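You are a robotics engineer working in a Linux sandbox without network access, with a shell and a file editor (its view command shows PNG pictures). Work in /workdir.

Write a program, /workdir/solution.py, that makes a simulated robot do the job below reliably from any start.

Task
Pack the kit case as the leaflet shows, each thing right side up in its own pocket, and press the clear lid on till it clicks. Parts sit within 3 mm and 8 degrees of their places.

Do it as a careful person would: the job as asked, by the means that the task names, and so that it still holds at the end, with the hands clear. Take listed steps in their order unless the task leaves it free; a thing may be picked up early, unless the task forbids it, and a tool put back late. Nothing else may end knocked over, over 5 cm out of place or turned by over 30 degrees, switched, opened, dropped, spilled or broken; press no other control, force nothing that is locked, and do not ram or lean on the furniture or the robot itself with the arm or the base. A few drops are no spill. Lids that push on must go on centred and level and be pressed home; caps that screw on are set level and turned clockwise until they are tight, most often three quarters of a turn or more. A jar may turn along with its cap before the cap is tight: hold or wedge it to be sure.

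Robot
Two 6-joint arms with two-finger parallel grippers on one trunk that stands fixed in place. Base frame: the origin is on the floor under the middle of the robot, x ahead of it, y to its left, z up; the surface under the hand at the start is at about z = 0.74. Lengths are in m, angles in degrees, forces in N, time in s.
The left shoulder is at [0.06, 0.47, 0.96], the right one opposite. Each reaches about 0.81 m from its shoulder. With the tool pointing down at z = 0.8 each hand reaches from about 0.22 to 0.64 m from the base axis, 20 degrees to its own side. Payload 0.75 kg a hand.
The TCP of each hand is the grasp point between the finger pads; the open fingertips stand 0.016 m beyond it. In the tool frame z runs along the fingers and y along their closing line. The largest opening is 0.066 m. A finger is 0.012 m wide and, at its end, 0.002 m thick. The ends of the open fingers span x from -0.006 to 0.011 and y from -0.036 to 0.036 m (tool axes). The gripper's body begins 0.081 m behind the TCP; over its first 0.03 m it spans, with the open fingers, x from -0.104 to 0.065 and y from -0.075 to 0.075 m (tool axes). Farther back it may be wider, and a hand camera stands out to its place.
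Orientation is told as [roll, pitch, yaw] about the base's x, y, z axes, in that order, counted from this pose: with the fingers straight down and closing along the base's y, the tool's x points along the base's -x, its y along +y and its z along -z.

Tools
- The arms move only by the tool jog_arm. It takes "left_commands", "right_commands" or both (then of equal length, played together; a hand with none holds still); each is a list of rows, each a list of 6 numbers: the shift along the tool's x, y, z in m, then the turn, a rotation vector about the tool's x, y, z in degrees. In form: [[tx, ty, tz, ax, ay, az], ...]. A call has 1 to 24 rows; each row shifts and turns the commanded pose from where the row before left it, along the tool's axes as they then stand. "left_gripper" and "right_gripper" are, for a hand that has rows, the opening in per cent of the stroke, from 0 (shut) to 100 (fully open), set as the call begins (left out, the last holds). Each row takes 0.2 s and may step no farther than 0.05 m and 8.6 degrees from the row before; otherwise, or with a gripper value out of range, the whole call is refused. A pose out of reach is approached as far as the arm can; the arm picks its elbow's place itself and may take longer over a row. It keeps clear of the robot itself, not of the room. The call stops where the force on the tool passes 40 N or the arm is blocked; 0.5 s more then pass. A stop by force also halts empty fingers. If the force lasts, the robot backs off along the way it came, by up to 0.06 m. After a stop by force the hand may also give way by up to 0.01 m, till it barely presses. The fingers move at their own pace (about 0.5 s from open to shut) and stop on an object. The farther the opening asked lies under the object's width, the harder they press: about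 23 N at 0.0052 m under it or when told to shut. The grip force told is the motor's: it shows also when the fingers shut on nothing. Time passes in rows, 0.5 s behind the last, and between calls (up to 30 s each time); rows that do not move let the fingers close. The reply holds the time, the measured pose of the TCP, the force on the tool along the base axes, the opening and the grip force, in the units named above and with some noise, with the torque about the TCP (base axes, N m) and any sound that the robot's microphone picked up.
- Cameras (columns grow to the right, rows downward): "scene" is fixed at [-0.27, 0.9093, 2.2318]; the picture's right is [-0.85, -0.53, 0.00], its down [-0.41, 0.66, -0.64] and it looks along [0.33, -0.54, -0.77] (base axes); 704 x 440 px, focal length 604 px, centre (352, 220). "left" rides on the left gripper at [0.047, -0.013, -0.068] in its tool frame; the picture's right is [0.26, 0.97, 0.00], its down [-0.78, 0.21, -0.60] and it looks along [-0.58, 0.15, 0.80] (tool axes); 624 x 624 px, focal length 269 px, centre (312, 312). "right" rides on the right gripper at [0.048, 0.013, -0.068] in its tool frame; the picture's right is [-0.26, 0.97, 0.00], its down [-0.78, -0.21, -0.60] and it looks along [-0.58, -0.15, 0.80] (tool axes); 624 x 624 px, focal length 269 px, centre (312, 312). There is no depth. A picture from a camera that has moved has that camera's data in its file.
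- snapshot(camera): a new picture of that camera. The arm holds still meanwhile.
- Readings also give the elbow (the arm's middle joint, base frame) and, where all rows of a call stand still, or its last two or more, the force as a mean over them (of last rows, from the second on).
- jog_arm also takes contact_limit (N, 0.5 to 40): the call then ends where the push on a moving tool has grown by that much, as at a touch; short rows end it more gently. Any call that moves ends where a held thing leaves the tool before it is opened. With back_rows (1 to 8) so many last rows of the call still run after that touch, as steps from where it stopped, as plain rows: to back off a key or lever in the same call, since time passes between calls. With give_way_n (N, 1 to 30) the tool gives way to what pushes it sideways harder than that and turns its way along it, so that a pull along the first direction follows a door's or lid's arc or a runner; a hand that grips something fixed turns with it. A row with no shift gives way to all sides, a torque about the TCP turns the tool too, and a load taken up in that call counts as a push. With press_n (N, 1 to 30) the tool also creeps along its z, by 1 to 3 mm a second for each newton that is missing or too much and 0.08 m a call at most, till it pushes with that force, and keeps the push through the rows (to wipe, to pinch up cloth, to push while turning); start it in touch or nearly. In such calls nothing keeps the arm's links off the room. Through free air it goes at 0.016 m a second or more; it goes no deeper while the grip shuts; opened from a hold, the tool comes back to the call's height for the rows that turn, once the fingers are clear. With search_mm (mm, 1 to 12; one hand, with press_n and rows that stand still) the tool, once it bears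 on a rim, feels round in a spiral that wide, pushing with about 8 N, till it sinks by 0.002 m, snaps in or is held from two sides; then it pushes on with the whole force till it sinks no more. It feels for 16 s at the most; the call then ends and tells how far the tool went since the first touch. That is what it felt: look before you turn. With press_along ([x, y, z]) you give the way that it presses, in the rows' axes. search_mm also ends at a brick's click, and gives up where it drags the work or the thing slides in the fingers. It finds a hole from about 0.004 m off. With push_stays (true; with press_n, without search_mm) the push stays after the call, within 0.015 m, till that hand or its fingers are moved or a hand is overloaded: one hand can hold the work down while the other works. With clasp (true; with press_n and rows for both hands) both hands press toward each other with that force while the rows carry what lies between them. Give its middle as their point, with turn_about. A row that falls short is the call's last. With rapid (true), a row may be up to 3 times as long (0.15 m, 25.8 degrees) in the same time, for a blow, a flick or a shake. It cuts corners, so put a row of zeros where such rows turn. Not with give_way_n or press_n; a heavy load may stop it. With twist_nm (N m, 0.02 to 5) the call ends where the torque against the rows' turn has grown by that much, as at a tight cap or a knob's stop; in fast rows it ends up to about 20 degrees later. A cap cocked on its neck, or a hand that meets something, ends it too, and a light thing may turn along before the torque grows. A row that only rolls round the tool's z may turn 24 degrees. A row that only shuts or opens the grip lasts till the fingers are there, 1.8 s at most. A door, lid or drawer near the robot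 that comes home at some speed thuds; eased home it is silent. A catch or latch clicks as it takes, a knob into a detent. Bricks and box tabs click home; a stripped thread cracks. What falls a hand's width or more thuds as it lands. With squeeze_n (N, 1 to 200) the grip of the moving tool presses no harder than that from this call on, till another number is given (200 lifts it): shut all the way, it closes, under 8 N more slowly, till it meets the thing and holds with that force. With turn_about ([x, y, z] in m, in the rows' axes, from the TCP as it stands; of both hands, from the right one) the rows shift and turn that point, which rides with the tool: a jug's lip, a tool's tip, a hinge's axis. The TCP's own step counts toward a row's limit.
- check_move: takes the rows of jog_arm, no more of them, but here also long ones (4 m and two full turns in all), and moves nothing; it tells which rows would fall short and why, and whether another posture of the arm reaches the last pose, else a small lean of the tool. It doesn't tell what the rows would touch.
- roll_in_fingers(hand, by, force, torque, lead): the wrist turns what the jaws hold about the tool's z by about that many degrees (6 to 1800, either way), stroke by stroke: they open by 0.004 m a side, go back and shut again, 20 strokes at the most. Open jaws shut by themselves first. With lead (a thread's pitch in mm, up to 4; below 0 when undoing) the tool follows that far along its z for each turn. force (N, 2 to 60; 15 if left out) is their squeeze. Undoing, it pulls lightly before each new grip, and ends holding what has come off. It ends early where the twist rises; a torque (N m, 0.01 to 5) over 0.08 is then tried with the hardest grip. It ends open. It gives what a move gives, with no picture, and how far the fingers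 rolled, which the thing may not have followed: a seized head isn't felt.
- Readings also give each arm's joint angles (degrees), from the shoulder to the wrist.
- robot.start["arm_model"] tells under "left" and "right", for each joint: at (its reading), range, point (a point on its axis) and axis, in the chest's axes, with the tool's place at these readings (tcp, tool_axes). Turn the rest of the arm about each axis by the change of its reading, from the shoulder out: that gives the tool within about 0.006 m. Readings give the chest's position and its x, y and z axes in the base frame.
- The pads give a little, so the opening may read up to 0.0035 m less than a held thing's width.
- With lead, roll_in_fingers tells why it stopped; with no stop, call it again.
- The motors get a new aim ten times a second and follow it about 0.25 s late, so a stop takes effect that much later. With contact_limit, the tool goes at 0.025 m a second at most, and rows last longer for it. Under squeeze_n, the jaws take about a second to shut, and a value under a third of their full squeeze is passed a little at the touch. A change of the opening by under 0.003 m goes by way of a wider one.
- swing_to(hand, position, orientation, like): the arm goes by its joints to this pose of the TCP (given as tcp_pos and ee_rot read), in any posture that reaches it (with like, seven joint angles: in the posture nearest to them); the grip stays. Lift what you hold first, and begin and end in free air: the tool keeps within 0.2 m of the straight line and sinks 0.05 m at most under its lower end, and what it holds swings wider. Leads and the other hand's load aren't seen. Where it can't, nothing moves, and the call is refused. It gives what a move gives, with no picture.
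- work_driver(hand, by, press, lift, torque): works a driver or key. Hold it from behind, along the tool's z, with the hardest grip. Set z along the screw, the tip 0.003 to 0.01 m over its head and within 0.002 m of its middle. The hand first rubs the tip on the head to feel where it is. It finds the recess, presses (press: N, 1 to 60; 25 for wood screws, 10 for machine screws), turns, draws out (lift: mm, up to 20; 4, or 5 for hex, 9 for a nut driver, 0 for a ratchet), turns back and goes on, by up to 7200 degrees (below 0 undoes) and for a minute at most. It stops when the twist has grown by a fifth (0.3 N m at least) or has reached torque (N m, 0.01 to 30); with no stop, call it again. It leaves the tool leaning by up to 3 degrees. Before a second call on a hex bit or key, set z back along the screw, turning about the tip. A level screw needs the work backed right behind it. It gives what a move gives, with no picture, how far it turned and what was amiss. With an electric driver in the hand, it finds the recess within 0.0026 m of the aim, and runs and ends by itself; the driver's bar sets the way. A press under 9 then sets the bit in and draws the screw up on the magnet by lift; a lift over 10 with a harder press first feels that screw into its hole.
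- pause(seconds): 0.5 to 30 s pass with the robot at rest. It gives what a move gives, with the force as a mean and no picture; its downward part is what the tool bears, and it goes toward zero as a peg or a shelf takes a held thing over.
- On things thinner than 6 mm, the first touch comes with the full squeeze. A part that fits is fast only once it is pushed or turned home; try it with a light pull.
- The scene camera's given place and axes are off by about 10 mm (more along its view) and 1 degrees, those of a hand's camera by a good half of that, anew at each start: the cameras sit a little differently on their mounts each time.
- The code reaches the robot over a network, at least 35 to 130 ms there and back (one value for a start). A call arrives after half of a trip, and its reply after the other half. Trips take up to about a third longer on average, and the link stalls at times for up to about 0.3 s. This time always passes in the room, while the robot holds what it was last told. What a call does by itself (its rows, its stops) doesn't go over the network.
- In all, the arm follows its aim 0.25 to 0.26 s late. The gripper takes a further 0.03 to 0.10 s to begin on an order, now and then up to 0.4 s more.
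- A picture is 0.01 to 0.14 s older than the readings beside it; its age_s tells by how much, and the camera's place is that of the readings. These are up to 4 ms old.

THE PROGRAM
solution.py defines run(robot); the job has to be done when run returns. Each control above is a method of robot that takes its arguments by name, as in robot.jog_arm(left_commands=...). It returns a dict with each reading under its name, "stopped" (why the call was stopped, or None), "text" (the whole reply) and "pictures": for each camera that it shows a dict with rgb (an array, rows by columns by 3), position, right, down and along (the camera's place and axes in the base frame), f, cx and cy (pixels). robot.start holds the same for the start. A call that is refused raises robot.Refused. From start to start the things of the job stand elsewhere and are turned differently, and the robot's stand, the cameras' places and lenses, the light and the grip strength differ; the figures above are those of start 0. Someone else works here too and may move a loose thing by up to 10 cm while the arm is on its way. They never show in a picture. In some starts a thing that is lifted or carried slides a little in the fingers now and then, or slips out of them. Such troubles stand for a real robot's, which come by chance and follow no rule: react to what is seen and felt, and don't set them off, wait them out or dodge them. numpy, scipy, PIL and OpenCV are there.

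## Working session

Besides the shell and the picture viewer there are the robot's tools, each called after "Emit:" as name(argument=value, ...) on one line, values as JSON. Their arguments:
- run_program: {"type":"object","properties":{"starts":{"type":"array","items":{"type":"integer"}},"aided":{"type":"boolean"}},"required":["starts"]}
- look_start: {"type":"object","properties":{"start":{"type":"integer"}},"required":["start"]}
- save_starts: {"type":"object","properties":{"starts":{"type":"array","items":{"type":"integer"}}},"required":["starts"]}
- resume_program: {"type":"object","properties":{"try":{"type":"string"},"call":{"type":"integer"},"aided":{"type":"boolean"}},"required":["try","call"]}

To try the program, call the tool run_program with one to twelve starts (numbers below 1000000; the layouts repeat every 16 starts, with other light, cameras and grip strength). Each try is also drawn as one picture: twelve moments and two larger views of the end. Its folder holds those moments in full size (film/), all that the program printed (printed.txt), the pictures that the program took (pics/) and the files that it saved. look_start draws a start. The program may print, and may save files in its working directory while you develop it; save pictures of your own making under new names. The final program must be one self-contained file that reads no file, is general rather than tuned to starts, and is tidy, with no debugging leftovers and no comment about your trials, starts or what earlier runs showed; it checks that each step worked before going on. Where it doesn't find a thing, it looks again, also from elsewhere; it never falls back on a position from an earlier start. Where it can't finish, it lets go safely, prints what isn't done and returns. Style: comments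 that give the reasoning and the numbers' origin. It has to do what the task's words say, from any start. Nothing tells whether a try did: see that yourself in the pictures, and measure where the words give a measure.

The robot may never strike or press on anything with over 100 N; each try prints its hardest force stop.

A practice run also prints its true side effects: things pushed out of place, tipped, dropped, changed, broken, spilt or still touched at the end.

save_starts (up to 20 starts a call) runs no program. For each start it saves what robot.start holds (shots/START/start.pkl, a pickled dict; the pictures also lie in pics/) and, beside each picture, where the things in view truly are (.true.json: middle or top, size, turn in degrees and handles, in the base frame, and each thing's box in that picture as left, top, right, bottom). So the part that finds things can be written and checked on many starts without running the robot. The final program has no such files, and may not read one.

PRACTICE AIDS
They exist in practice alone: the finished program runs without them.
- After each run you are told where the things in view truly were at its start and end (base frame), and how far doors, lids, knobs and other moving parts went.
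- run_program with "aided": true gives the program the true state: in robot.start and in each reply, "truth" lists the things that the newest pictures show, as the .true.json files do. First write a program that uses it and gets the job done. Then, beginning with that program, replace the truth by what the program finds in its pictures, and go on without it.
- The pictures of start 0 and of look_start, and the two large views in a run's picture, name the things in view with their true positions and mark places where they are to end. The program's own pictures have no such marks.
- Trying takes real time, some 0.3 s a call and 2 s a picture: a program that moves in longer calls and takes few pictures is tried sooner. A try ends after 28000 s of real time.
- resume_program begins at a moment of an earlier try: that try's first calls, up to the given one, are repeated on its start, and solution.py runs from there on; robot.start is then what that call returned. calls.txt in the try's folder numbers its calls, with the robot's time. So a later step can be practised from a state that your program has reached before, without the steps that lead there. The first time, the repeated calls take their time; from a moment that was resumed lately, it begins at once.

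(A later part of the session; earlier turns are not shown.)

```bash
cd /workdir && cat dev/src/60_scene.py dev/src/70_plan.py dev/src/80_robot.py; cat dev/ld.py
```

```text
# ---------------------------------------------------------------- what stands where

class Part:
    def __init__(self, kind, place):
        self.kind, self.place = kind, place

    @property
    def points(self):
        return carry(self.place, body_points(self.kind))


def lid_bodies(lid, height=LID_HEIGHT):
    """The lid's box up to a height (the band alone hides anything), and its handle."""
    handle = [corners(LID.length, LID.width, z) for z in (LID_HEIGHT, LID.height)]
    return [carry(lid, np.r_[corners(*TRAY, 0), corners(*TRAY, height)]), carry(lid, np.vstack(handle))]


class Terrain:
    """The height of whatever stands on the table, widened by ever larger margins."""
    MARGINS = np.array([0, 2, 4, 8, 16]) * MM

    def __init__(self, bodies, leaflet, strange):
        self.heights = np.full(MAP_SIZE[::-1], TABLE, np.float32)
        for points in sorted(bodies, key=lambda points: points[:, 2].max()):
            fill(self.heights, points, float(points[:, 2].max()))
        if leaflet is not None:
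            ramp = np.zeros_like(self.heights)
            back = LEAFLET_SLOPE * np.sin(LEAFLET_LEAN)
            for start in np.arange(0, back, MAP_CELL):
                fill(ramp, carry(leaflet, corners(back - start, LEAFLET_WIDTH, 0, ((back + start) / 2, 0))),
                     TABLE + (start + MAP_CELL) / np.tan(LEAFLET_LEAN))
            self.heights = np.maximum(self.heights, ramp)
        self.maps = [cv2.dilate(self.heights, disc(margin)) for margin in self.MARGINS]
        # What is neither mat nor known is taken to be as tall as the tallest thing on the bench.
        self.wary = np.maximum(self.maps[-1], np.where(strange, TABLE + 0.075, 0))

    @staticmethod
    def _over(chart, points):
        cells = np.clip(to_cells(points) + 0.5, 0, np.array(MAP_SIZE) - 1).astype(int)
        return (points[..., 2] - chart[cells[..., 1], cells[..., 0]]).min(-1)

    def headroom(self, points):
        """How far sets of points are above all things, with the widest margin."""
        return self._over(self.wary, points)

    def crowding(self, points):
        """A cost for sets of points that grows as they come near to things, till they touch."""
        costs = (np.inf, 6, 2, 0.6, 0.2)
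        total = sum(np.where(self._over(chart, points) < 0.5 * MM, cost, 0) for chart, cost in zip(self.maps, costs))
        return total + 0.3 * (self.headroom(points) < 0)


class Scene:
    def __init__(self):
        self.case, self.lid, self.leaflet, self.loose = Case(), None, None, []
        self.bare = np.zeros(MAP_SIZE[::-1], bool)     # where nothing but mat and known things was seen
        self.strange = np.zeros(MAP_SIZE[::-1], bool)  # where something large and unknown was seen

    def seat(self, pocket, case=None):
        """Where the foot of a pocket's part belongs."""
        return (self.case.place if case is None else case) @ raised(pocket.place, -POCKET_DEPTH)

    def case_body(self):
        return carry(self.case.place, np.r_[corners(*TRAY, 0), corners(*TRAY, TABLE - FOAM_TOP)])

    def packed_bodies(self, skip=None):
        return [carry(self.seat(pocket), body_points(pocket.kind)).clip([-9, -9, FOAM_TOP], 9)
                for pocket in self.case.pockets if pocket.filled and pocket is not skip]

    def bodies(self, skip=None, lid_height=LID_BAND):
        """All but the case itself and one part, as convex sets of points."""
        found = [part.points for part in self.loose if part is not skip] + self.packed_bodies(skip)
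        if self.lid is not None:
            box, handle = lid_bodies(self.lid.place, lid_height)
            found += [box, handle] if self.lid is not skip else [box] * (lid_height == LID_HEIGHT)
        return found

    def terrain(self, skip=None):
        return Terrain(self.bodies(skip, LID_HEIGHT) + [self.case_body()], self.leaflet, self.strange)

    def take_stock(self, views):
        """Finds the leaflet, the lid and all parts that are still to be packed in views of the table."""
        self.loose, self.lid = [], None
        masks = [view.without(self.bodies() + [self.case_body()], 2) for view in views]

        def explain(bodies):
            masks[:] = [view.without(bodies, 2, mask) for view, mask in zip(views, masks)]

        if self.leaflet is None:
            self.leaflet = search_leaflet(views, masks)
        if self.leaflet is not None:
            explain([leaflet_points(self.leaflet)])
        lid = search_lid(views, masks)
        if lid:
            self.lid = Part(LID, levelled(lid.place, TABLE))
            explain(lid_bodies(self.lid.place, LID_BAND))
        # Plain colours first: what they explain can no longer be taken for a part of a like colour.
        for kind in (RED, BLUE, BROWN, PACK, TIN, BALL, SEAT, LUBE, KNOB, VIAL, RING, LEG):
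            count = sum(pocket.kind is kind and not pocket.filled for pocket in self.case.pockets) + (kind is RING)
            parts = [Part(kind, place) for _, place in search_parts(kind, views, masks, count)] if count else []
            self.loose += parts
            explain([part.points for part in parts])
        mat, weight = mosaic(views, masks, [view.painted(MAT) for view in views], TABLE)
        known = np.zeros(MAP_SIZE[::-1], np.uint8)
        for points in self.bodies() + [self.case_body()]:
            fill(known, points, 1)
        known = cv2.dilate(known, disc(8 * MM)) > 0
        self.bare = known | ((mat > 0.4) & (weight > 0.01))
        self.strange = cv2.morphologyEx((~self.bare & (weight > 0.01)).astype(np.uint8), cv2.MORPH_OPEN, disc(12 * MM)) > 0

    def free_spots(self, terrain, radius):
        """Places on a 3 cm grid with that much bare mat all round them."""
        room = cv2.distanceTransform((self.bare & (terrain.heights < TABLE + MM)).astype(np.uint8), cv2.DIST_L2, 5)
        step = int(0.03 / MAP_CELL)
        return [from_cells(column, row) for row, column in np.argwhere(room[::step, ::step] * MAP_CELL > radius) * step]


# ---------------------------------------------------------------- choosing a grasp
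# Far places are reached only with the fingers leaning outward. A part keeps the lean that it was
# taken with, so one lean has to suit both ends; where none does, it is set down on the way.

PAD = np.array([3, 0, 10]) * MM  # the spot on the pads that is put on the part: 6 mm from the tips
TILTS = np.arange(-30, 56, 5) * DEG
HOVER = 0.05                     # over a grasp: high enough to see under the part that is held
SPARE_AT_PICK, SPARE_AT_RELEASE = 14 * MM, 5 * MM  # opening beyond the part's width
RELAY_COST = 5


def grip_height(kind):
    """Of PAD over the part's foot: near the top, as the lower half sinks into the pocket."""
    if kind is BALL:
        return kind.height / 2
    return kind.height - (11 * MM if kind is LID else 6 * MM + 0.35 * (kind.height - 22 * MM))


def sink_depth(kind, tilt):
    """How deep a part goes into its pocket while the lowest corner of the tips stays 2 mm over the foam."""
    tips = grip_height(kind) - (TIP - PAD)[2] * np.cos(tilt) - 5 * MM * np.abs(np.sin(tilt))
    return np.minimum(tips - 2 * MM, POCKET_DEPTH - 2 * MM)


def opening(kind, spare):
    return min(kind.width + spare, FULL_GAP)


def ways_of(kind):
    """The ways to hold a part: the tool's pose in its frame, the lean, and a cost for each."""
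    shifts = [0.0] if kind.length < 0.06 or kind is LID else [0.0, -15 * MM]  # a long one may be taken nearer by
    tilt, shift = (a.ravel() for a in np.meshgrid(TILTS, shifts))
    grasps = pose(np.outer(shift, [1, 0, 0]) + [0, 0, grip_height(kind)], hand_rotation(0 * tilt, tilt)) @ pose(-PAD)
    return grasps, tilt, (tilt / (25 * DEG)) ** 2 + (shift != 0) * 1.0


def turns_of(kind, rolls=(0,)):
    """The turns that leave a part as it is, each rolled about the grip, and a cost for each.

    The pads square up a part that they meet rolled, so it ends up in the fingers all the same.
    """
    heading, roll = (a.ravel() * DEG for a in np.meshgrid(np.arange(0, 360, 10 if kind.round else 180), rolls))
    grip = pose([0, 0, grip_height(kind)])
    rolled = grip @ pose(rotation=turn(np.outer(roll, [1, 0, 0]))) @ inverse(grip)
    return pose(rotation=about_z(heading)) @ rolled, np.abs(roll) / DEG * 0.7


def grasp_costs(arm, tools, terrain, gap):
    """How awkward each of the tool poses is; infinite where out of reach or in something's way."""
    q = arm.joints_for(tools)
    room = np.minimum(room_in_joints(q), room_in_joints(arm.joints_for(raised(tools, HOVER))))
    costs = np.full(room.shape, np.inf)
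    fine = room > 0
    # A hand that looks outward has its camera on the free side and its wrist far from any end.
    costs[fine] = (terrain.crowding(carry(tools[fine], gripper_points(gap))) + 3 / (1 + room[fine] / (2 * DEG)) ** 1.5
                   + 0.2 * q[fine][:, 5] ** 2 + 0.5 * q[fine][:, 3] ** 2 + (35 * DEG / q[fine][:, 2]) ** 4)
    return costs


class Move:
    """An arm takes a part at place @ take @ grasp and lets it go at goal @ leave @ grasp.

    spot is the goal where that is only a stop on the way.
    """

    def __init__(self, cost, arm, grasp, tilt, take, leave, spot):
        self.cost, self.arm, self.grasp, self.tilt = cost, arm, grasp, tilt
        self.take, self.leave, self.spot = take, leave, spot


def plan_move(arms, scene, part, goal):
    """The best next move of a part toward its goal, straight there or to a spot between; else None."""
    kind, terrain = part.kind, scene.terrain(skip=part)
    grasps, tilts, way_costs = ways_of(kind)

    def options(places, spare, rolls=(0,)):
        """By arm and way, the least cost of a grasp there and the turn that has it."""
        turns, turn_costs = turns_of(kind, rolls)
        tools = places @ turns @ grasps[:, None]
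        costs = np.array([grasp_costs(arm, tools, terrain, opening(kind, spare)) for arm in arms]) + turn_costs
        return costs.min(2), turns[costs.argmin(2)]

    def best(start, end, spot=None):
        total = start[0] + end[0] + way_costs
        k, way = np.unravel_index(total.argmin(), total.shape)
        return Move(total[k, way], arms[k], grasps[way], tilts[way], start[1][k, way], end[1][k, way], spot)

    start = options(part.place, SPARE_AT_PICK, (0,) if kind.round else (0, -8, 8, -16, 16))
    short = (POCKET_DEPTH - sink_depth(kind, tilts)) * (kind is not LID)
    end = options(pose(np.outer(short, [0, 0, 1]))[:, None] @ goal, SPARE_AT_RELEASE)
    move = best(start, end)
    least = (start[0] + way_costs).min() + (end[0] + way_costs).min() + RELAY_COST
    if move.cost > least:
        reach = np.hypot(*TRAY) / 2 if kind is LID else kind.length / 2
        spots = sorted(scene.free_spots(terrain, reach + 15 * MM),
                       key=lambda spot: max(np.linalg.norm(spot - SHOULDER[side][:2]) for side in SIDES))
        for spot in spots[:12] + spots[12:200:8]:
            for yaw in [0] if kind.round else np.arange(0, 180, 30) * DEG:
                place = level_pose(*spot, TABLE, yaw)
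                between = options(place, SPARE_AT_PICK)
                first = best(start, between, place)
                first.cost += best(between, end).cost + RELAY_COST
                if first.cost < move.cost:
                    move = first
            if move.cost < least + 0.5:
                break
    return move if np.isfinite(move.cost) else None


# ---------------------------------------------------------------- the way through the air

def sweep(arm, start, end, speed=0.035):
    """Joint angles that change evenly from start to end, about speed metres and 7 degrees a row."""
    apart = np.linalg.norm(forward(arm.side, end)[:3, 3] - forward(arm.side, start)[:3, 3])
    count = int(max(np.abs(end - start).max() / (7 * DEG), apart / speed)) + 1
    return [start + (end - start) * k / count for k in range(1, count + 1)]


def route(arm, goal, terrain, points):
    """The lowest way to a tool pose that keeps points (tool axes) 15 mm above all things.

    Straight up, across, and straight down; where the leaflet juts into the sweep, or the height
    is out of reach, the arm draws in toward its shoulder on the way.
    """
    start, options = arm.tool, []
    for extra in np.arange(0, 0.2, 0.01):
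        level = min(start[2, 3], goal[2, 3]) + extra
        ends = [raised(end, max(0, level - end[2, 3])) for end in (start, goal)]
        first, last = (arm.joints_for(end) for end in ends)
        for draw_in in (0, 0.05, 0.12):
            stops = [first, last]
            if draw_in:
                for share in (0.15, 0.85):
                    middle = arm.true_pose(first + (last - first) * share)
                    inward = (SHOULDER[arm.side] - middle[:3, 3]) * [1, 1, 0]
                    stops.insert(-1, arm.joints_for(pose(inward / np.linalg.norm(inward) * draw_in) @ middle))
            if room_in_joints(np.array(stops)).min() < -3 * DEG:
                continue
            across = [q for a, b in zip(stops, stops[1:]) for q in sweep(arm, a, b)]
            checked = [first] + [q for a, b in zip(stops, stops[1:]) for q in sweep(arm, a, b, 0.015)]
            headroom = terrain.headroom(carry(np.array([arm.true_pose(q) for q in checked]), points)).min()
            options.append((min(headroom, 15 * MM), -extra - draw_in, ends, across))
        if options and max(option[0] for option in options) >= 15 * MM:
            break
    headroom, _, ends, across = max(options, key=lambda option: option[:2], default=(-1, 0, 0, 0))
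    if headroom < 0:
        raise Trouble(f"the {arm.side} arm has no clear way")
    up = arm.straight(ends[0]) if ends[0][2, 3] > start[2, 3] + MM else []
    down = arm.straight(goal, start=ends[1]) if ends[1][2, 3] > goal[2, 3] + MM else []
    return up + across + down


# ---------------------------------------------------------------- getting to know the scene

# Tool places (x, y, heading, tilt; degrees) for the left arm, mirrored for the right one. From
# SURVEY_HEIGHT their views overlap and cover all of the table that the arms reach.
SURVEY = ((0.30, 0.10, -60, -8), (0.44, 0.08, -10, 0), (0.58, 0.16, -15, 18), (0.58, 0.32, -10, 0),
          (0.58, 0.52, 20, 0), (0.32, 0.30, 0, -10), (0.36, 0.52, 10, -10))
SURVEY_HEIGHT = 0.94
FIRST_LOOKS = ((0.42, 0.12, -45, 0), (0.36, 0.02, -45, 0), (0.32, 0.08, -20, 10), (0.42, 0.2, -80, 5), (0.3, 0.2, -30, 10))
REST = (0.30, 0.52, 0, 0)
COARSE = (9, 7, 5, 4, 3, 2, 2)  # search widths (pixels) for an edge fit from a rough guess


def mirrored(arm, place, height):
    x, y, heading, tilt = place
    sign = 1 if arm.side == "left" else -1
    return pose([x, sign * y, height], hand_rotation(sign * heading * DEG, tilt * DEG))


def calibration_postures(arm, case, view, count):
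    """Postures far apart from one another that all show the case well, clear of things behind it."""
    draw, tries = np.random.default_rng(0).uniform, 3000
    centre = case.place[:3, 3]
    spots = np.c_[centre[:2] + draw(-0.25, 0.25, (tries, 2)), draw(0.87, 1.03, tries)]
    out = spots - SHOULDER[arm.side]
    headings = np.arctan2(out[:, 1], out[:, 0]) + draw(-110, 110, tries) * DEG
    rolls = turn(np.outer(draw(-25, 25, tries) * DEG, [1, 0, 0]))
    tools = pose(spots, hand_rotation(headings, draw(-30, 25, tries) * DEG) @ rolls)
    joints, cameras = arm.joints_for(tools), tools @ inverse(view.tool) @ view.camera
    local = carry(inverse(cameras), carry(case.place, case.outline()[::6, :3]))
    shown = sample(view.open, local[..., :2] / np.maximum(local[..., 2:], 0.004) * view.focal + view.centre) > 0
    body, far_edge = carry(tools, gripper_points(FULL_GAP)[::5]), carry(case.place, corners(*TRAY, 0))[:, 0].max()
    good = np.flatnonzero((room_in_joints(joints) > 8 * DEG) & (shown.mean(1) > 0.8)
                          & (body[..., 2].min(1) > TABLE + 0.11) & (body[..., 0].max(1) < far_edge + 0.05))
    sight = cameras[good, :3, 3] - centre
    good = good[np.argsort((sight ** 2).sum(1) / sight[:, 2])[:max(60, len(good) // 2)]]  # near and steep
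    chosen = [arm.joints]
    for _ in range(min(count, len(good))):
        apart = np.linalg.norm((joints[good, None] - np.array(chosen)) * [3, 2, 2, 2, 2, 1], axis=2).min(1)
        chosen.append(joints[good[apart.argmax()]])
    return chosen[1:]


class Bench:
    """Both arms, and what they know of the table. One arm works while the other rests aside."""

    def __init__(self, robot):
        self.arms = {side: Arm(robot, side) for side in SIDES}
        self.scene = Scene()
        self.working = None

    def travel(self, arm, goal, load=(), gap=None, skip=None):
        """Takes the arm, with load (points in tool axes), to a tool pose over all things."""
        if self.working is not arm:
            self.rest()
        self.working = arm
        points = np.vstack([gripper_points(FULL_GAP if gap is None else gap), np.reshape(load, (-1, 3))])
        arm.follow(route(arm, goal, self.scene.terrain(skip), points), None if len(load) else gap)

    def rest(self):
        if self.working is not None:
            self.travel(self.working, mirrored(self.working, REST, 1.02), gap=FULL_GAP)
            self.working = None

    def calibrate(self):
        """Shows each arm the case from many postures, then the table; returns views of the table."""
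        case, calibration, views = self.scene.case, Calibration(self.arms), []

        def swing(arm, q):
            arm.follow(sweep(arm, arm.joints, q))

        def sight(arm):
            view = look(arm)
            fit = None if case.place is None else case.fit(view, case.place, ROUGH_CASE, COARSE)
            if fit is None or fit.share < 0.6 or fit.hits < 80:
                fit = case.search(view)
            if fit is not None:
                case.place = fit.place if case.place is None else case.place
                calibration.add(view, fit)
                misfits = calibration.solve(case)
                note(arm.side, view.index, fit.hits, fit.share, 'misfit', misfits[-1], misfits.max())  # dev
                view.update()
                return view

        left = self.arms["left"]
        swing(left, left.joints_for(mirrored(left, REST, 1.02)))
        for arm in (self.arms["right"], left):
            for place in FIRST_LOOKS:
                swing(arm, arm.joints_for(mirrored(arm, place, 1.0)))
                view = sight(arm)
                if view:
                    break
            else:
                raise Trouble(f"the {arm.side} hand does not find the case")
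            own, postures = [view], calibration_postures(arm, case, view, 10)
            while postures:
                swing(arm, postures.pop(np.argmin([np.abs(q - arm.joints).max() for q in postures])))
                own.append(sight(arm))
            own = [view for view in own if view]
            around = carry(case.place, rectangle(0.33, 0.24, TABLE - FOAM_TOP, 5 * MM)[:, :3])
            pixels = [view.project(around)[None] for view in own]
            arm.mat_colour = np.median(np.vstack([sample(view.rgb, at)[sample(view.open, at) > 0]
                                                  for view, at in zip(own, pixels)]), 0)
            views += own[::3]
            for place in SURVEY:
                swing(arm, arm.joints_for(mirrored(arm, place, SURVEY_HEIGHT)))
                views.append(look(arm))
                fit = case.fit(views[-1], case.place, ROUGH_CASE / 5, (4, 3, 2, 2))
                if fit.hits > 150 and fit.share > 0.6:
                    calibration.add(views[-1], fit)
            misfits = calibration.solve(case)
            note('misfits', misfits)  # dev
            swing(arm, arm.joints_for(mirrored(arm, REST, 1.02)))
        for view in views:
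            view.update()
        return views

    def survey(self):
        """Looks over the whole table anew."""
        views = []
        for arm in sorted(self.arms.values(), key=lambda arm: arm is not self.working):
            for place in SURVEY:
                self.travel(arm, mirrored(arm, place, SURVEY_HEIGHT), gap=FULL_GAP)
                views.append(look(arm))
        self.find_case(views)
        self.scene.take_stock(views)

    def find_case(self, views):
        case = self.scene.case
        outline = case.outline()

        def fit_at(place):
            case.place = levelled(place, FOAM_TOP)
            masks = [view.without(self.scene.packed_bodies(), 2) for view in views]
            return Fit(views, masks, lambda eye: outline, case.place, ON_TABLE, (5, 3, 2, 2))

        fit = fit_at(case.place)
        note('find_case', fit.hits, fit.share)  # dev
        if fit.share < 0.5:
            guesses = [found.place for found in map(case.search, views) if found]
            fit = max([fit] + [fit_at(guess) for guess in guesses], key=lambda fit: fit.hits)
            note('find_case again', len(guesses), fit.hits, fit.share)  # dev
        case.place = levelled(fit.place, FOAM_TOP)
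import sys;sys.path.insert(0,'/workdir/dev')
from lib import *
import lib,pickle,glob,time
np.set_printoptions(precision=2,suppress=True,linewidth=200)
class _A(Arm):
    def __init__(s,side,mount,errors): s.side,s.read_mount,s.errors=side,mount,errors
def load(run,start): return pickle.load(open(f'/workdir/runs/{int(run):03d}_start{start}/log.pkl','rb'))
def view(L,i,final=True):
    d=L['views'][i];v=View.__new__(View);v.arm=_A(d['side'],d['mount'],L['errors'][d['side']] if final and 'errors' in L else d['errors'])
    v.joints=d['joints'];v.rgb=cv2.imdecode(d['png'],1);v.focal=269.1;v.centre=np.array([311.5,311.5]);v.gap=d['gap'];v._paints={};v.arm.mat_colour=L.get('mat',{}).get(d['side']);v.index=i;v.update();v.d=d;return v
def sheet(ims,cols,out='/tmp/a.png',size=None):
    if size: ims=[cv2.resize(i,size,interpolation=cv2.INTER_AREA if size[0]<i.shape[1] else cv2.INTER_CUBIC) for i in ims]
    ims=list(ims)+[np.zeros_like(ims[0])]*(-len(ims)%cols)
    cv2.imwrite(out,np.vstack([np.hstack(ims[i:i+cols]) for i in range(0,len(ims),cols)])[...,::-1])
def label(im,t): im=im.copy();cv2.putText(im,str(t),(4,18),0,.6,(255,0,255),2);return im
def masked(v,m=None):
    im=v.rgb.copy();c,_=cv2.findContours(v.open if m is None else m,cv2.RETR_LIST,cv2.CHAIN_APPROX_NONE);cv2.drawContours(im,c,-1,(0,255,0),1);return im
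def old(run,tags,L):
    out=[]
    for l in pickle.load(open(f'/workdir/runs/{run:03d}_start0/log.pkl','rb')):
        if l['tag'] in tags:
            m=[d['mount'] for d in L['views'] if d['side']==l['h']][0]
            out.append(View(_A(l['h'],m,L['errors'][l['h']]),l['pic'],l['rd'][l['h']+'_finger_gap']))
    return out
KINDS={'red switch box':RED,'brown switch box':BROWN,'blue switch box':BLUE,'white controller pack':PACK,'purple ball':BALL,'black ball seat':SEAT,'cable tin':TIN,'tenting leg':LEG,'brass knob':KNOB,'screw vial':VIAL,'lube pot':LUBE}
import json
def truth(s,L=None):
    T=[]
    for k in (s%16,(s-116)%16+116):
      for f in sorted(glob.glob(f'/workdir/shots/{k}/pics/*.true.json')):
        d=json.load(open(f));T+=(d if isinstance(d,list) else d.get('things',d))
    if L: T+=L['truth'] or []
    if L and 'scene' in L: T+=L['scene'].get('truth') or []
    U=[]
    for t in T:
        if not any(u['name']==t['name'] and np.abs(np.subtract(u['centre'],t['centre'])).max()<.006 for u in U):U.append(t)
    return U
def true_parts(s,L):
    T=truth(s,L);c=[t for t in T if t['name']=='kit case'][0]
    W=L['case']@inverse(level_pose(*c['centre'][:2],FOAM_TOP,c['yaw']*DEG))
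    return [(KINDS[t['name']],W@level_pose(*t['centre'][:2],TABLE,t['yaw']*DEG+(np.pi/2 if 'pack' in t['name'] else 0))) for t in T if t['name'] in KINDS]
def crop(v,P,kind,size=130,draw=True,span=1.1,im=None):
    c=carry(P,[[0,0,kind.height/2]])[0];u=v.project(c);r=max(kind.length,kind.height*1.2)*span/np.linalg.norm(c-v.camera[:3,3])*269*.75
    k=size/2/r;M=np.array([[k,0,size/2-k*u[0]],[0,k,size/2-k*u[1]]]);o=cv2.warpAffine(v.rgb if im is None else im,M,(size,size),flags=cv2.INTER_CUBIC)
    if draw:
        for p in v.project(carry(P,part_outline(kind,(inverse(P)@v.camera)[:3,3])[:,:3]))@M[:,:2].T+M[:,2]:
            x,y=p.round().astype(int)
            if 0<=x<size and 0<=y<size:o[y,x]=(255,0,255)
    return o
def visible(v,P,kind,far=.3):
    X=carry(P,body_points(kind));return sample(v.open,v.project(X)[None]).all() and np.linalg.norm(P[:2,3]-v.camera[:2,3])<far
KN={k.name:k for k in vars(lib).values() if isinstance(k,Kind)}
def subject(v):
    st=v.d['state']
    if 'hold' in st: return KN[st['hold'][0]],v.tool@st['hold'][1]
    if 'part' in st: return KN[st['part'][0]],st['part'][1]
```

```bash
cd /workdir && for s in 34 35 38 40 42 44 45; do echo "=== $s"; grep -E "TROUBLE|STOP|SLID|ATTEMPT|press|Error|tilt" runs/017_start$s/notes.txt | cut -c1-150 | awk '{printf "%s | ", $0} END {print ""}' | sed 's/  */ /g' | cut -c1-3200; done
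```

```text
=== 34
red switch box right tilt 15 cost 1.99 [438.5 -421.8] t 121.70 | ATTEMPT red switch box 0 0 | brown switch box right tilt 0 cost 0.62 [380.3 -510.5] t 162.10 | ATTEMPT brown switch box 0 2 | blue switch box right tilt -10 cost 0.63 [450.6 -227.0] t 188.10 | ATTEMPT blue switch box 0 1 | cable tin left tilt 30 cost 3.41 [470.1 370.4] t 212.00 | ATTEMPT cable tin 0 0 | ball seat left tilt 40 cost 6.27 [685.4 345.6] t 242.50 | SLID | ATTEMPT ball seat 2 1 | ball left tilt 10 cost 7.72 relay [615.7 290.1] t 293.70 | ball right tilt 25 cost 2.25 [360.2 60.4] t 309.30 | ATTEMPT ball 0 0 | controller pack right tilt 0 cost 0.99 [353.1 -285.1] t 342.40 | ATTEMPT controller pack 0 1 | controller pack right tilt 0 cost 1.56 [430.0 -343.6] t 367.80 | ATTEMPT controller pack 0 1 | lube pot left tilt 10 cost 0.44 [456.0 136.4] t 403.80 | ATTEMPT lube pot 0 1 | screw vial left tilt 15 cost 1.07 [551.5 217.7] t 428.90 | TROUBLE the screw vial does not go in | TROUBLE no screw vial is in reach | TROUBLE no screw vial is in reach | 
=== 35
red switch box right tilt 0 cost 0.40 [457.9 -399.3] t 125.20 | ATTEMPT red switch box 0 0 | brown switch box right tilt 10 cost 1.37 [435.5 -509.9] t 159.80 | ATTEMPT brown switch box 0 0 | blue switch box right tilt -25 cost 3.25 [448.6 -455.9] t 188.90 | ATTEMPT blue switch box 1 1 | cable tin left tilt 0 cost 5.94 relay [392.9 328.3] t 229.80 | cable tin right tilt 5 cost 0.61 [362.0 26.3] t 259.10 | ATTEMPT cable tin 0 0 | ball seat left tilt 35 cost 4.96 [426.3 216.2] t 284.90 | ATTEMPT ball seat 0 0 | ball left tilt 30 cost 3.34 [679.7 295.4] t 319.10 | ATTEMPT ball 0 0 | controller pack right tilt 10 cost 2.02 [414.0 -309.8] t 348.00 | ATTEMPT controller pack 0 1 | controller pack right tilt -30 cost 5.39 [356.3 -272.3] t 377.00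 | ATTEMPT controller pack 0 0 | lube pot right tilt 30 cost 2.33 [473.6 69.8] t 409.20 | SLID | ATTEMPT lube pot 2 1 | screw vial left tilt 25 cost 7.75 relay [654.7 159.7] t 466.90 | screw vial right tilt 10 cost 0.58 [359.9 0.4] t 487.10 | ATTEMPT screw vial 1 2 | knob left tilt 5 cost 5.84 relay [489.5 195.7] t 534.10 | knob right tilt 10 cost 0.53 [360.4 1.0] t 555.20 | ATTEMPT knob 0 0 | knob left tilt 50 cost 12.90 relay [751.6 227.5] t 587.10 | knob right tilt 5 cost 0.83 [360.5 -0.1] t 612.10 | ATTEMPT knob 0 0 | tenting leg right tilt 30 cost 3.07 [370.2 136.2] t 642.30 | ATTEMPT tenting leg 2 1 | tenting leg left tilt 5 cost 6.09 relay [495.9 264.3] t 701.10 | tenting leg right tilt 5 cost 0.81 [360.4 -0.9] t 723.30 | ATTEMPT tenting leg 1 0 | SLID | tenting leg left tilt 15 cost 6.56 relay [576.1 142.3] t 772.90 | tenting leg right tilt 5 cost 0.82 [358.7 1.8] t 793.80 | SLID | ATTEMPT tenting leg 0 1 | SLID | tenting leg left tilt 45 cost 8.12 [655.5 100.5] t 822.30 | SLID | SLID | ATTEMPT tenting leg 4 0 | SLID | lid right tilt 0 cost 1.06 [619.4 -373.8] t 913.50 | ATTEMPT lid 0 0 | press 8 [0.2 0.9 -8.5 0.3 -0.2 0.1] [-0.1, 0.1, 10.4] {'stopped': None, 'time': 946.9} ], [-0.0004, -0.0001, 1.0]] | press 15 [2.5 2.5 -9.2 0.6 -0.8 0.2] [1.1, 0.9, 15.8] {'stopped': None, 'time': 949.7, 'heard': 'snap'} ], [-0.0005, -0.0001, 1.0]] | press 22 [4.1 3.4 -9.6 0.9 -1.2 0.2] [-4.4, -4.6, 22.6] {'stopped': None, 'time': 952.5} ], [-0.0007, -0.0002, 1.0]] | SLID | press 30 [6.4 4.5 -15.5 0.8 -0.8 0.1] [-1.3, -2.7, 33.7] {'stopped': None, 'time': 955.3} ], [-0.0009, -0.0002, 1.0]] | SLID | 
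=== 38
red switch box right tilt 40 cost 7.26 [353.4 -406.1] t 124.00 | TROUBLE the red switch box does not go in | TROUBLE no red switch box is in reach | TROUBLE no red switch box is in reach | 
=== 40
red switch box left tilt 25 cost 2.19 [315.3 -123.5] t 126.30 | ATTEMPT red switch box 0 0 | brown switch box right tilt -30 cost 3.44 [362.3 -472.8] t 167.80 | ATTEMPT brown switch box 0 1 | blue switch box right tilt 15 cost 8.72 [611.7 -171.0] t 200.10 | ATTEMPT blue switch box 1 2 | cable tin left tilt 35 cost 3.25 [724.4 253.8] t 243.00 | ATTEMPT cable tin 0 1 | ball seat left tilt 10 cost 1.11 [450.6 389.7] t 274.30 | ATTEMPT ball seat 0 1 | ball left tilt 10 cost 0.67 [566.7 169.6] t 302.20 | SLID | ATTEMPT ball 0 0 | controller pack right tilt 0 cost 1.17 [347.3 -328.5] t 322.10 | ATTEMPT controller pack 0 1 | controller pack right tilt 0 cost 1.74 [425.9 -217.4] t 349.30 | ATTEMPT controller pack 0 1 | lube pot left tilt 40 cost 5.04 [446.8 145.4] t 377.00 | ATTEMPT lube pot 1 1 | screw vial left tilt 30 cost 3.82 [442.1 270.7] t 431.60 | ATTEMPT screw vial 4 3 | SLID | knob left tilt 25 cost 2.38 [492.4 280.6] t 526.90 | SLID | ATTEMPT knob 0 2 | knob left tilt 15 cost 1.96 [388.2 301.9] t 556.10 | ATTEMPT knob 0 1 | tenting leg left tilt 10 cost 1.08 [500.1 332.5] t 579.40 | SLID | ATTEMPT tenting leg 0 1 | SLID | tenting leg left tilt 5 cost 1.13 [287.9 309.3] t 604.90 | SLID | SLID | ATTEMPT tenting leg 1 0 | SLID | tenting leg left tilt 20 cost 1.17 [617.2 219.0] t 642.40 | TROUBLE the tenting leg does not go in | tenting leg left tilt 35 cost 4.17 [606.5 39.3] t 773.20 | SLID | SLID | ATTEMPT tenting leg 1 3 | TROUBLE no tenting leg is in reach | TROUBLE no tenting leg is in reach | 
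=== 42
red switch box right tilt 10 cost 1.03 [267.1 -178.4] t 132.20 | ATTEMPT red switch box 0 1 | brown switch box right tilt 0 cost 0.68 [359.4 -561.2] t 167.80 | ATTEMPT brown switch box 0 1 | blue switch box right tilt -5 cost 0.47 [386.9 -378.6] t 203.20 | ATTEMPT blue switch box 0 1 | cable tin right tilt 20 cost 1.44 [587.0 -97.7] t 236.60 | ATTEMPT cable tin 1 1 | ball seat left tilt 20 cost 1.29 [478.5 93.5] t 274.20 | TROUBLE the ball seat is not where it was | ball seat left tilt 20 cost 1.45 [440.1 148.5] t 325.10 | ATTEMPT ball seat 0 2 | SLID | ball left tilt 10 cost 0.76 [367.7 207.7] t 361.10 | ATTEMPT ball 0 0 | controller pack right tilt -5 cost 0.83 [320.2 -448.1] t 384.90 | ATTEMPT controller pack 0 1 | controller pack right tilt -5 cost 1.48 [271.4 -345.7] t 409.90 | ATTEMPT controller pack 0 1 | lube pot left tilt 5 cost 5.72 relay [245.2 233.9] t 432.00 | STOP None time: 441.4 | TROUBLE the left arm stopped short: out of reach | lube pot left tilt 5 cost 5.72 relay [244.9 234.0] t 485.40 | STOP None time: 497.2 | TROUBLE the left arm stopped short: out of reach | lube pot left tilt 5 cost 5.72 relay [245.0 234.1] t 540.70 | STOP None time: 552.9 | TROUBLE the left arm stopped short: out of reach | lube pot left tilt 5 cost 5.72 relay [245.2 234.1] t 596.60 | STOP None time: 608.7 | TROUBLE the left arm stopped short: out of reach | lube pot left tilt 5 cost 5.72 relay [245.3 234.2] t 652.60 | STOP None time: 664.6 | TROUBLE the left arm stopped short: out of reach | lube pot left tilt 5 cost 5.72 relay [245.1 233.9] t 708.50 | STOP None time: 720.6 | TROUBLE the left arm stopped short: out of reach | 
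=== 44
red switch box right tilt 10 cost 1.69 [343.9 -303.0] t 128.00 | ATTEMPT red switch box 0 0 | brown switch box right tilt 10 cost 0.74 [570.4 -191.5] t 164.70 | ATTEMPT brown switch box 0 1 | blue switch box right tilt -5 cost 0.72 [340.0 -423.4] t 188.60 | ATTEMPT blue switch box 0 0 | cable tin left tilt 30 cost 2.48 [647.1 229.9] t 217.40 | ATTEMPT cable tin 3 2 | ball seat left tilt 15 cost 2.21 [336.5 327.7] t 286.30 | ATTEMPT ball seat 0 0 | ball left tilt 10 cost 0.77 [332.4 243.3] t 314.30 | ATTEMPT ball 0 0 | controller pack right tilt -5 cost 0.77 [285.1 -246.4] t 336.60 | ATTEMPT controller pack 0 0 | controller pack right tilt -5 cost 1.68 [276.0 -406.8] t 364.40 | SLID | ATTEMPT controller pack 0 0 | lube pot right tilt 25 cost 2.79 [358.3 125.2] t 387.60 | SLID | ATTEMPT lube pot 0 3 | screw vial left tilt -5 cost 5.69 relay [403.6 224.5] t 423.10 | screw vial right tilt 0 cost 0.37 [241.1 0.4] t 445.70 | ATTEMPT screw vial 5 0 | knob left tilt 35 cost 4.02 [462.6 383.0] t 533.60 | TROUBLE the knob is not where it was | knob left tilt 35 cost 4.46 [391.8 365.2] t 588.10 | ATTEMPT knob 2 1 | knob right tilt 35 cost 4.85 [606.9 -33.1] t 654.10 | ATTEMPT knob 0 1 | tenting leg right tilt 10 cost 0.50 [263.0 71.4] t 689.50 | SLID | ATTEMPT tenting leg 0 0 | tenting leg left tilt 15 cost 0.85 [452.6 140.2] t 713.70 | SLID | ATTEMPT tenting leg 0 1 | tenting leg left tilt 10 cost 0.95 [342.3 56.9] t 745.30 | SLID | ATTEMPT tenting leg 0 0 | SLID | tenting leg left tilt 0 cost 0.93 [229.8 253.5] t 767.50 | STOP None time: 772.5 | TROUBLE the left arm stopped short: out of reach | tenting leg left tilt 0 cost 0.96 [229.9 253.4] t 816.30 | SLID | SLID | SLID | ATTEMPT tenting leg 2 0 | SLID | lid right tilt 0 cost 0.31 [565.4 -411.8] t 866.50 | ATTEMPT lid 0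 1 | press 8 [0.7 -0.7 -8.4 -0.1 -0.3 -0.1] [2.2, 3.5, 10.2] {'stopped': None, 'time': 900.2, 'heard': 'snap'} ], [-0.0003, -0.0001, 1.0]] | press 15 [1.0 -1.0 -8.5 -0.3 -0.5 -0.1] [-1.1, -1.7, 16.9] {'stopped': None, 'time': 903.0} ], [-0.0005, -0.0002, 1.0]] | press 22 [1.3 -1.4 -8.5 -0.4 -0.7 -0.1] [-6.0, -7.1, 24.3] {'stopped': None, 'time': 905.8} ], [-0.0007, -0.0003, 1.0]] | press 30 [1.8 -1.8 -8.5 -0.6 -0.8 -0.2] [-10.4, -11.7, 30.8] {'stopped': None, 'time': 908.7} ], [-0.0008, -0.0003, 1.0]] | 
=== 45
red switch box right tilt -25 cost 2.96 [389.2 -299.9] t 125.80 | ATTEMPT red switch box 0 1 | brown switch box right tilt 5 cost 1.56 [312.7 -557.1] t 164.80 | SLID | SLID | SLID | TROUBLE the brown switch box does not go in | TROUBLE no brown switch box is in reach | TROUBLE no brown switch box is in reach | 
```

```bash
cd /workdir && sed -n '/^screw vial/,/TROUBLE/p' runs/017_start34/notes.txt | cut -c1-150; echo ======; sed -n '/^red switch/,/TROUBLE/p' runs/017_start38/notes.txt | cut -c1-150
```

```text
screw vial left tilt 15 cost 1.07  [551.5 217.7] t 428.90
   sight 105 41 0.71 0.97 [-0.1 0.1 -0.2] [-0.0 0.0 0.0]
   sight 106 68 0.66 0.96 [0.3 -0.2 -0.6] [-0.0 0.0 -0.0]
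   gap 17.50 19.00
   off [0.2 -1.0 -0.9] [-0.0 -0.1 -0.4] held 107 23 / 42 [1.5 0.1 -0.1] [-0.1 -0.1 0.0]
   hand 108 16 / 40 [-0.1 -0.1 -0.1] [-0.0 -0.1 -0.0] | 24 / 43 [1.5 0.4 -2.0] [-0.1 2.3 -0.0] gap 17.50
   case 108 121 0.85 [-0.1 -0.4 0.7] [-0.1 -0.2 0.1]
   hand 109 32 / 41 [0.1 0.0 -0.1] [-0.0 -0.1 0.0] | 36 / 42 [0.6 0.0 -1.4] [-0.4 2.5 0.0] gap 17.50
   case 109 282 0.86 [0.3 0.1 0.8] [-0.1 -0.3 -0.1]
   line [-0.1 -2.3 0.0] 4.12
   line [0.2 1.3 0.0] 6.84
   line [0.1 0.4 0.0] 6.82
   sink 0 [-1.0 1.5 -2.4] [-8.3, 16.3, -1.2]
   sink 1 [-0.5 0.8 -1.4] [-10.1, 18.7, -0.6]
   sink 2 [2.1 -1.7 0.2] [-2.9, 6.3, -0.1]
   sink 3 [-0.3 0.3 -0.4] [0.0, -0.3, -1.3]
   hand 110 32 / 41 [0.0 0.1 -0.1] [-0.1 -0.2 -0.0] | 39 / 43 [0.7 0.3 -1.5] [-0.2 2.7 -0.0] gap 17.50
   case 110 162 0.89 [-0.2 0.3 0.7] [-0.2 -0.3 -0.0]
   line [0.3 -0.7 0.0] 4.63
   line [-0.4 -0.1 0.0] 3.41
   sink 0 [-1.1 2.5 -2.3] [-11.8, 18.7, -0.9]
   sink 1 [-0.1 1.7 -2.7] [5.2, -9.5, 0.6]
   sink 2 [-0.1 1.9 -2.3] [-11.2, 20.4, -0.9]
   sink 3 [0.9 -1.0 -0.6] [-11.5, 20.2, -0.4]
   hand 111 33 / 41 [-0.3 -0.1 -0.1] [0.0 0.0 0.0] | 39 / 42 [-0.2 0.1 -1.3] [-0.2 4.1 -0.0] gap 17.50
   case 111 168 0.92 [0.3 -0.2 0.6] [-0.1 -0.3 -0.0]
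   line [1.5 -2.5 0.0] 7.10
   line [-0.9 0.2 0.0] 7.94
   line [0.0 -0.0 0.0] 7.86
   sink 0 [1.0 1.0 -2.6] [-10.2, 18.8, -0.9]
   sink 1 [1.5 0.9 -3.1] [10.2, -15.6, 2.0]
   sink 2 [2.0 -0.6 -3.2] [-3.3, 6.8, -0.3]
   sink 3 [1.5 1.3 -3.2] [-4.0, 8.5, 0.1]
   hand 112 36 / 40 [-0.3 0.0 -0.0] [0.0 0.0 0.0] | 41 / 43 [-0.1 0.3 -1.2] [-0.2 3.9 0.0] gap 17.50
   case 112 168 0.92 [-0.2 0.2 0.5] [-0.2 -0.3 -0.0]
   line [0.0 0.5 0.0] 5.45
   sink 0 [-2.4 2.0 -2.2] [3.1, -5.6, -1.2]
   sink 1 [-2.2 2.1 -2.2] [-0.9, 0.9, -1.0]
   sink 2 [0.6 -0.3 -1.9] [3.0, -5.7, -1.4]
   sink 3 [-1.8 -0.2 -1.2] [-2.8, 4.3, -1.6]
   hand 113 34 / 41 [-0.3 -0.1 -0.1] [0.0 0.1 0.0] | 39 / 42 [-0.1 0.2 -1.3] [-0.1 4.1 -0.0] gap 17.50
   case 113 169 0.91 [0.1 -0.3 0.8] [-0.2 -0.3 -0.0]
   line [1.1 -0.3 0.0] 6.01
   line [-0.0 -0.4 0.0] 6.58
   sink 0 [-1.0 2.9 -2.5] [-5.4, 10.2, -2.2]
   sink 1 [-1.2 3.4 -2.5] [-10.2, 18.0, -1.7]
   sink 2 [1.8 1.6 -1.4] [-6.1, 11.3, -1.0]
   sink 3 [1.8 0.1 -2.3] [7.2, -9.9, -1.4]
   hand 114 34 / 41 [-0.3 -0.2 -0.1] [0.0 0.1 0.0] | 37 / 43 [-2.5 -0.5 -4.1] [0.1 -2.7 0.0] gap 17.50
   case 114 166 0.91 [0.1 -0.1 0.6] [-0.1 -0.3 0.0]
   line [-1.2 -2.6 0.0] 5.92
   line [0.3 -0.2 0.0] 6.97
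   sink 0 [0.2 -1.9 -1.7] [-4.4, 7.9, -1.1]
   sink 1 [0.0 -2.0 0.2] [-12.8, 21.2, 0.6]
   sink 2 [0.2 -2.6 -2.1] [8.1, -15.6, 0.0]
   sink 3 [0.9 0.2 -1.7] [-2.2, 3.0, -0.8]
TROUBLE the screw vial does not go in
======
red switch box right tilt 40 cost 7.26  [353.4 -406.1] t 124.00
   sight 36 90 1.00 1.00 [0.9 -0.2 -0.5] [-0.0 0.0 0.3]
   sight 37 152 0.86 0.99 [-0.3 0.2 0.4] [0.0 0.0 0.0]
   gap 19.00 20.00
   off [0.6 0.1 -0.1] [0.1 -0.2 0.0] held 38 39 / 39 [0.5 0.1 0.6] [0.1 -0.1 0.6]
   hand 39 40 / 40 [-0.1 -0.0 -0.2] [0.0 0.2 0.0] | 40 / 40 [-0.4 0.0 -0.1] [-0.0 0.3 0.0] gap 19.00
   case 39 129 0.75 [0.3 0.2 0.9] [0.0 -0.1 0.1]
   hand 40 39 / 40 [-0.2 -0.0 -0.2] [0.0 0.2 0.0] | 39 / 40 [-0.4 0.0 -0.1] [0.1 0.3 0.0] gap 19.00
   case 40 203 0.71 [0.2 -0.3 1.0] [0.1 -0.1 -0.2]
   line [-0.1 -0.4 0.2] 5.84
   sink 0 [-0.6 0.2 -0.2] [9.4, 6.4, 0.7]
   sink 1 [-0.6 0.5 -0.1] [-13.4, -11.3, 1.0]
   sink 2 [-0.1 0.2 0.6] [-7.3, -4.2, -0.8]
   sink 3 [2.1 -0.1 1.4] [9.7, 7.9, -2.1]
   hand 41 40 / 40 [-0.2 -0.0 -0.2] [0.0 0.2 -0.0] | 39 / 40 [-0.4 0.0 -0.1] [0.0 0.3 -0.0] gap 19.00
   case 41 81 0.70 [0.0 -0.2 0.4] [-0.0 -0.0 0.3]
   line [1.5 -0.5 -0.3] 7.59
   line [1.8 -1.3 -0.6] 3.19
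   line [-0.4 -0.4 0.2] 5.07
   line [-0.3 1.0 0.3] 5.39
   sink 0 [0.0 0.5 0.5] [11.8, 7.8, -4.5]
   sink 1 [0.1 0.4 0.4] [11.8, 8.8, -3.3]
   sink 2 [0.5 -1.2 2.0] [-7.3, -4.8, -0.5]
   sink 3 [0.3 0.5 2.3] [-6.7, -3.3, -1.0]
   hand 42 39 / 40 [-0.1 -0.1 -0.2] [0.0 0.2 -0.1] | 39 / 40 [-0.3 -0.1 -0.2] [0.0 0.2 -0.1] gap 19.00
   case 42 82 0.69 [-0.2 0.5 0.8] [0.0 -0.0 -0.0]
   line [3.2 -3.5 -0.8] 3.01
   line [0.4 -0.7 0.0] 5.63
   line [0.2 -0.5 -0.2] 2.46
   line [0.5 0.3 -0.4] 3.42
   sink 0 [1.8 0.2 0.7] [0.6, 1.3, -1.0]
   sink 1 [1.3 -0.3 -0.7] [16.0, 11.8, -2.1]
   sink 2 [3.3 -1.8 2.4] [11.3, 8.9, -2.0]
   sink 3 [1.5 1.6 -0.3] [-7.0, -4.0, -1.2]
   hand 43 39 / 40 [-0.2 -0.0 -0.1] [0.0 0.1 -0.1] | 40 / 40 [-0.4 -0.0 -0.1] [0.1 0.2 -0.1] gap 19.00
   case 43 82 0.70 [0.7 -1.3 -0.2] [-0.0 -0.1 0.1]
   line [-1.8 -1.8 -0.2] 5.02
   line [-0.6 -0.2 -0.1] 4.61
   line [-1.1 0.6 0.2] 6.58
   line [0.1 0.3 0.1] 5.75
   sink 0 [-1.5 -0.2 0.6] [19.3, 13.6, -1.0]
   sink 1 [-1.3 -0.2 0.6] [23.3, 15.9, 0.6]
   sink 2 [-1.2 0.1 0.6] [7.4, 5.6, -0.2]
   sink 3 [-0.0 -0.9 1.6] [9.0, 6.8, 0.0]
   hand 44 40 / 40 [-0.2 -0.1 -0.1] [0.0 -0.0 -0.1] | 40 / 40 [-0.2 -0.1 -0.1] [0.1 0.0 -0.2] gap 19.00
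   case 44 77 0.68 [-0.3 0.6 0.9] [0.0 0.0 0.1]
   line [1.7 -0.1 -0.4] 3.53
   line [-0.0 -0.8 0.0] 5.87
   line [0.2 -0.8 -0.1] 5.45
   line [0.7 -0.3 -0.4] 3.64
   sink 0 [-0.2 2.6 -0.0] [-18.9, -12.2, 1.9]
   sink 1 [1.1 1.4 -0.4] [18.2, 12.3, -1.8]
   sink 2 [0.8 1.0 -1.6] [-3.4, -2.9, -2.5]
   sink 3 [1.2 1.5 -0.1] [-6.1, -3.5, 0.6]
   hand 45 39 / 40 [-0.1 -0.1 -0.1] [0.0 -0.0 -0.1] | 39 / 40 [-0.2 -0.1 -0.1] [0.1 -0.0 -0.2] gap 19.00
   case 45 79 0.71 [0.7 -1.4 0.9] [0.1 0.1 0.1]
   line [-1.2 -1.5 0.0] 4.21
   line [-0.2 -0.2 -0.0] 4.02
   sink 0 [0.5 -0.6 -1.6] [22.8, 16.0, -1.8]
   sink 1 [0.5 0.2 -1.4] [19.8, 14.6, -3.8]
   sink 2 [-0.3 -0.4 -2.2] [14.3, 10.4, -2.8]
   sink 3 [0.1 -2.9 -1.1] [-9.7, -6.2, 0.1]
TROUBLE the red switch box does not go in
```

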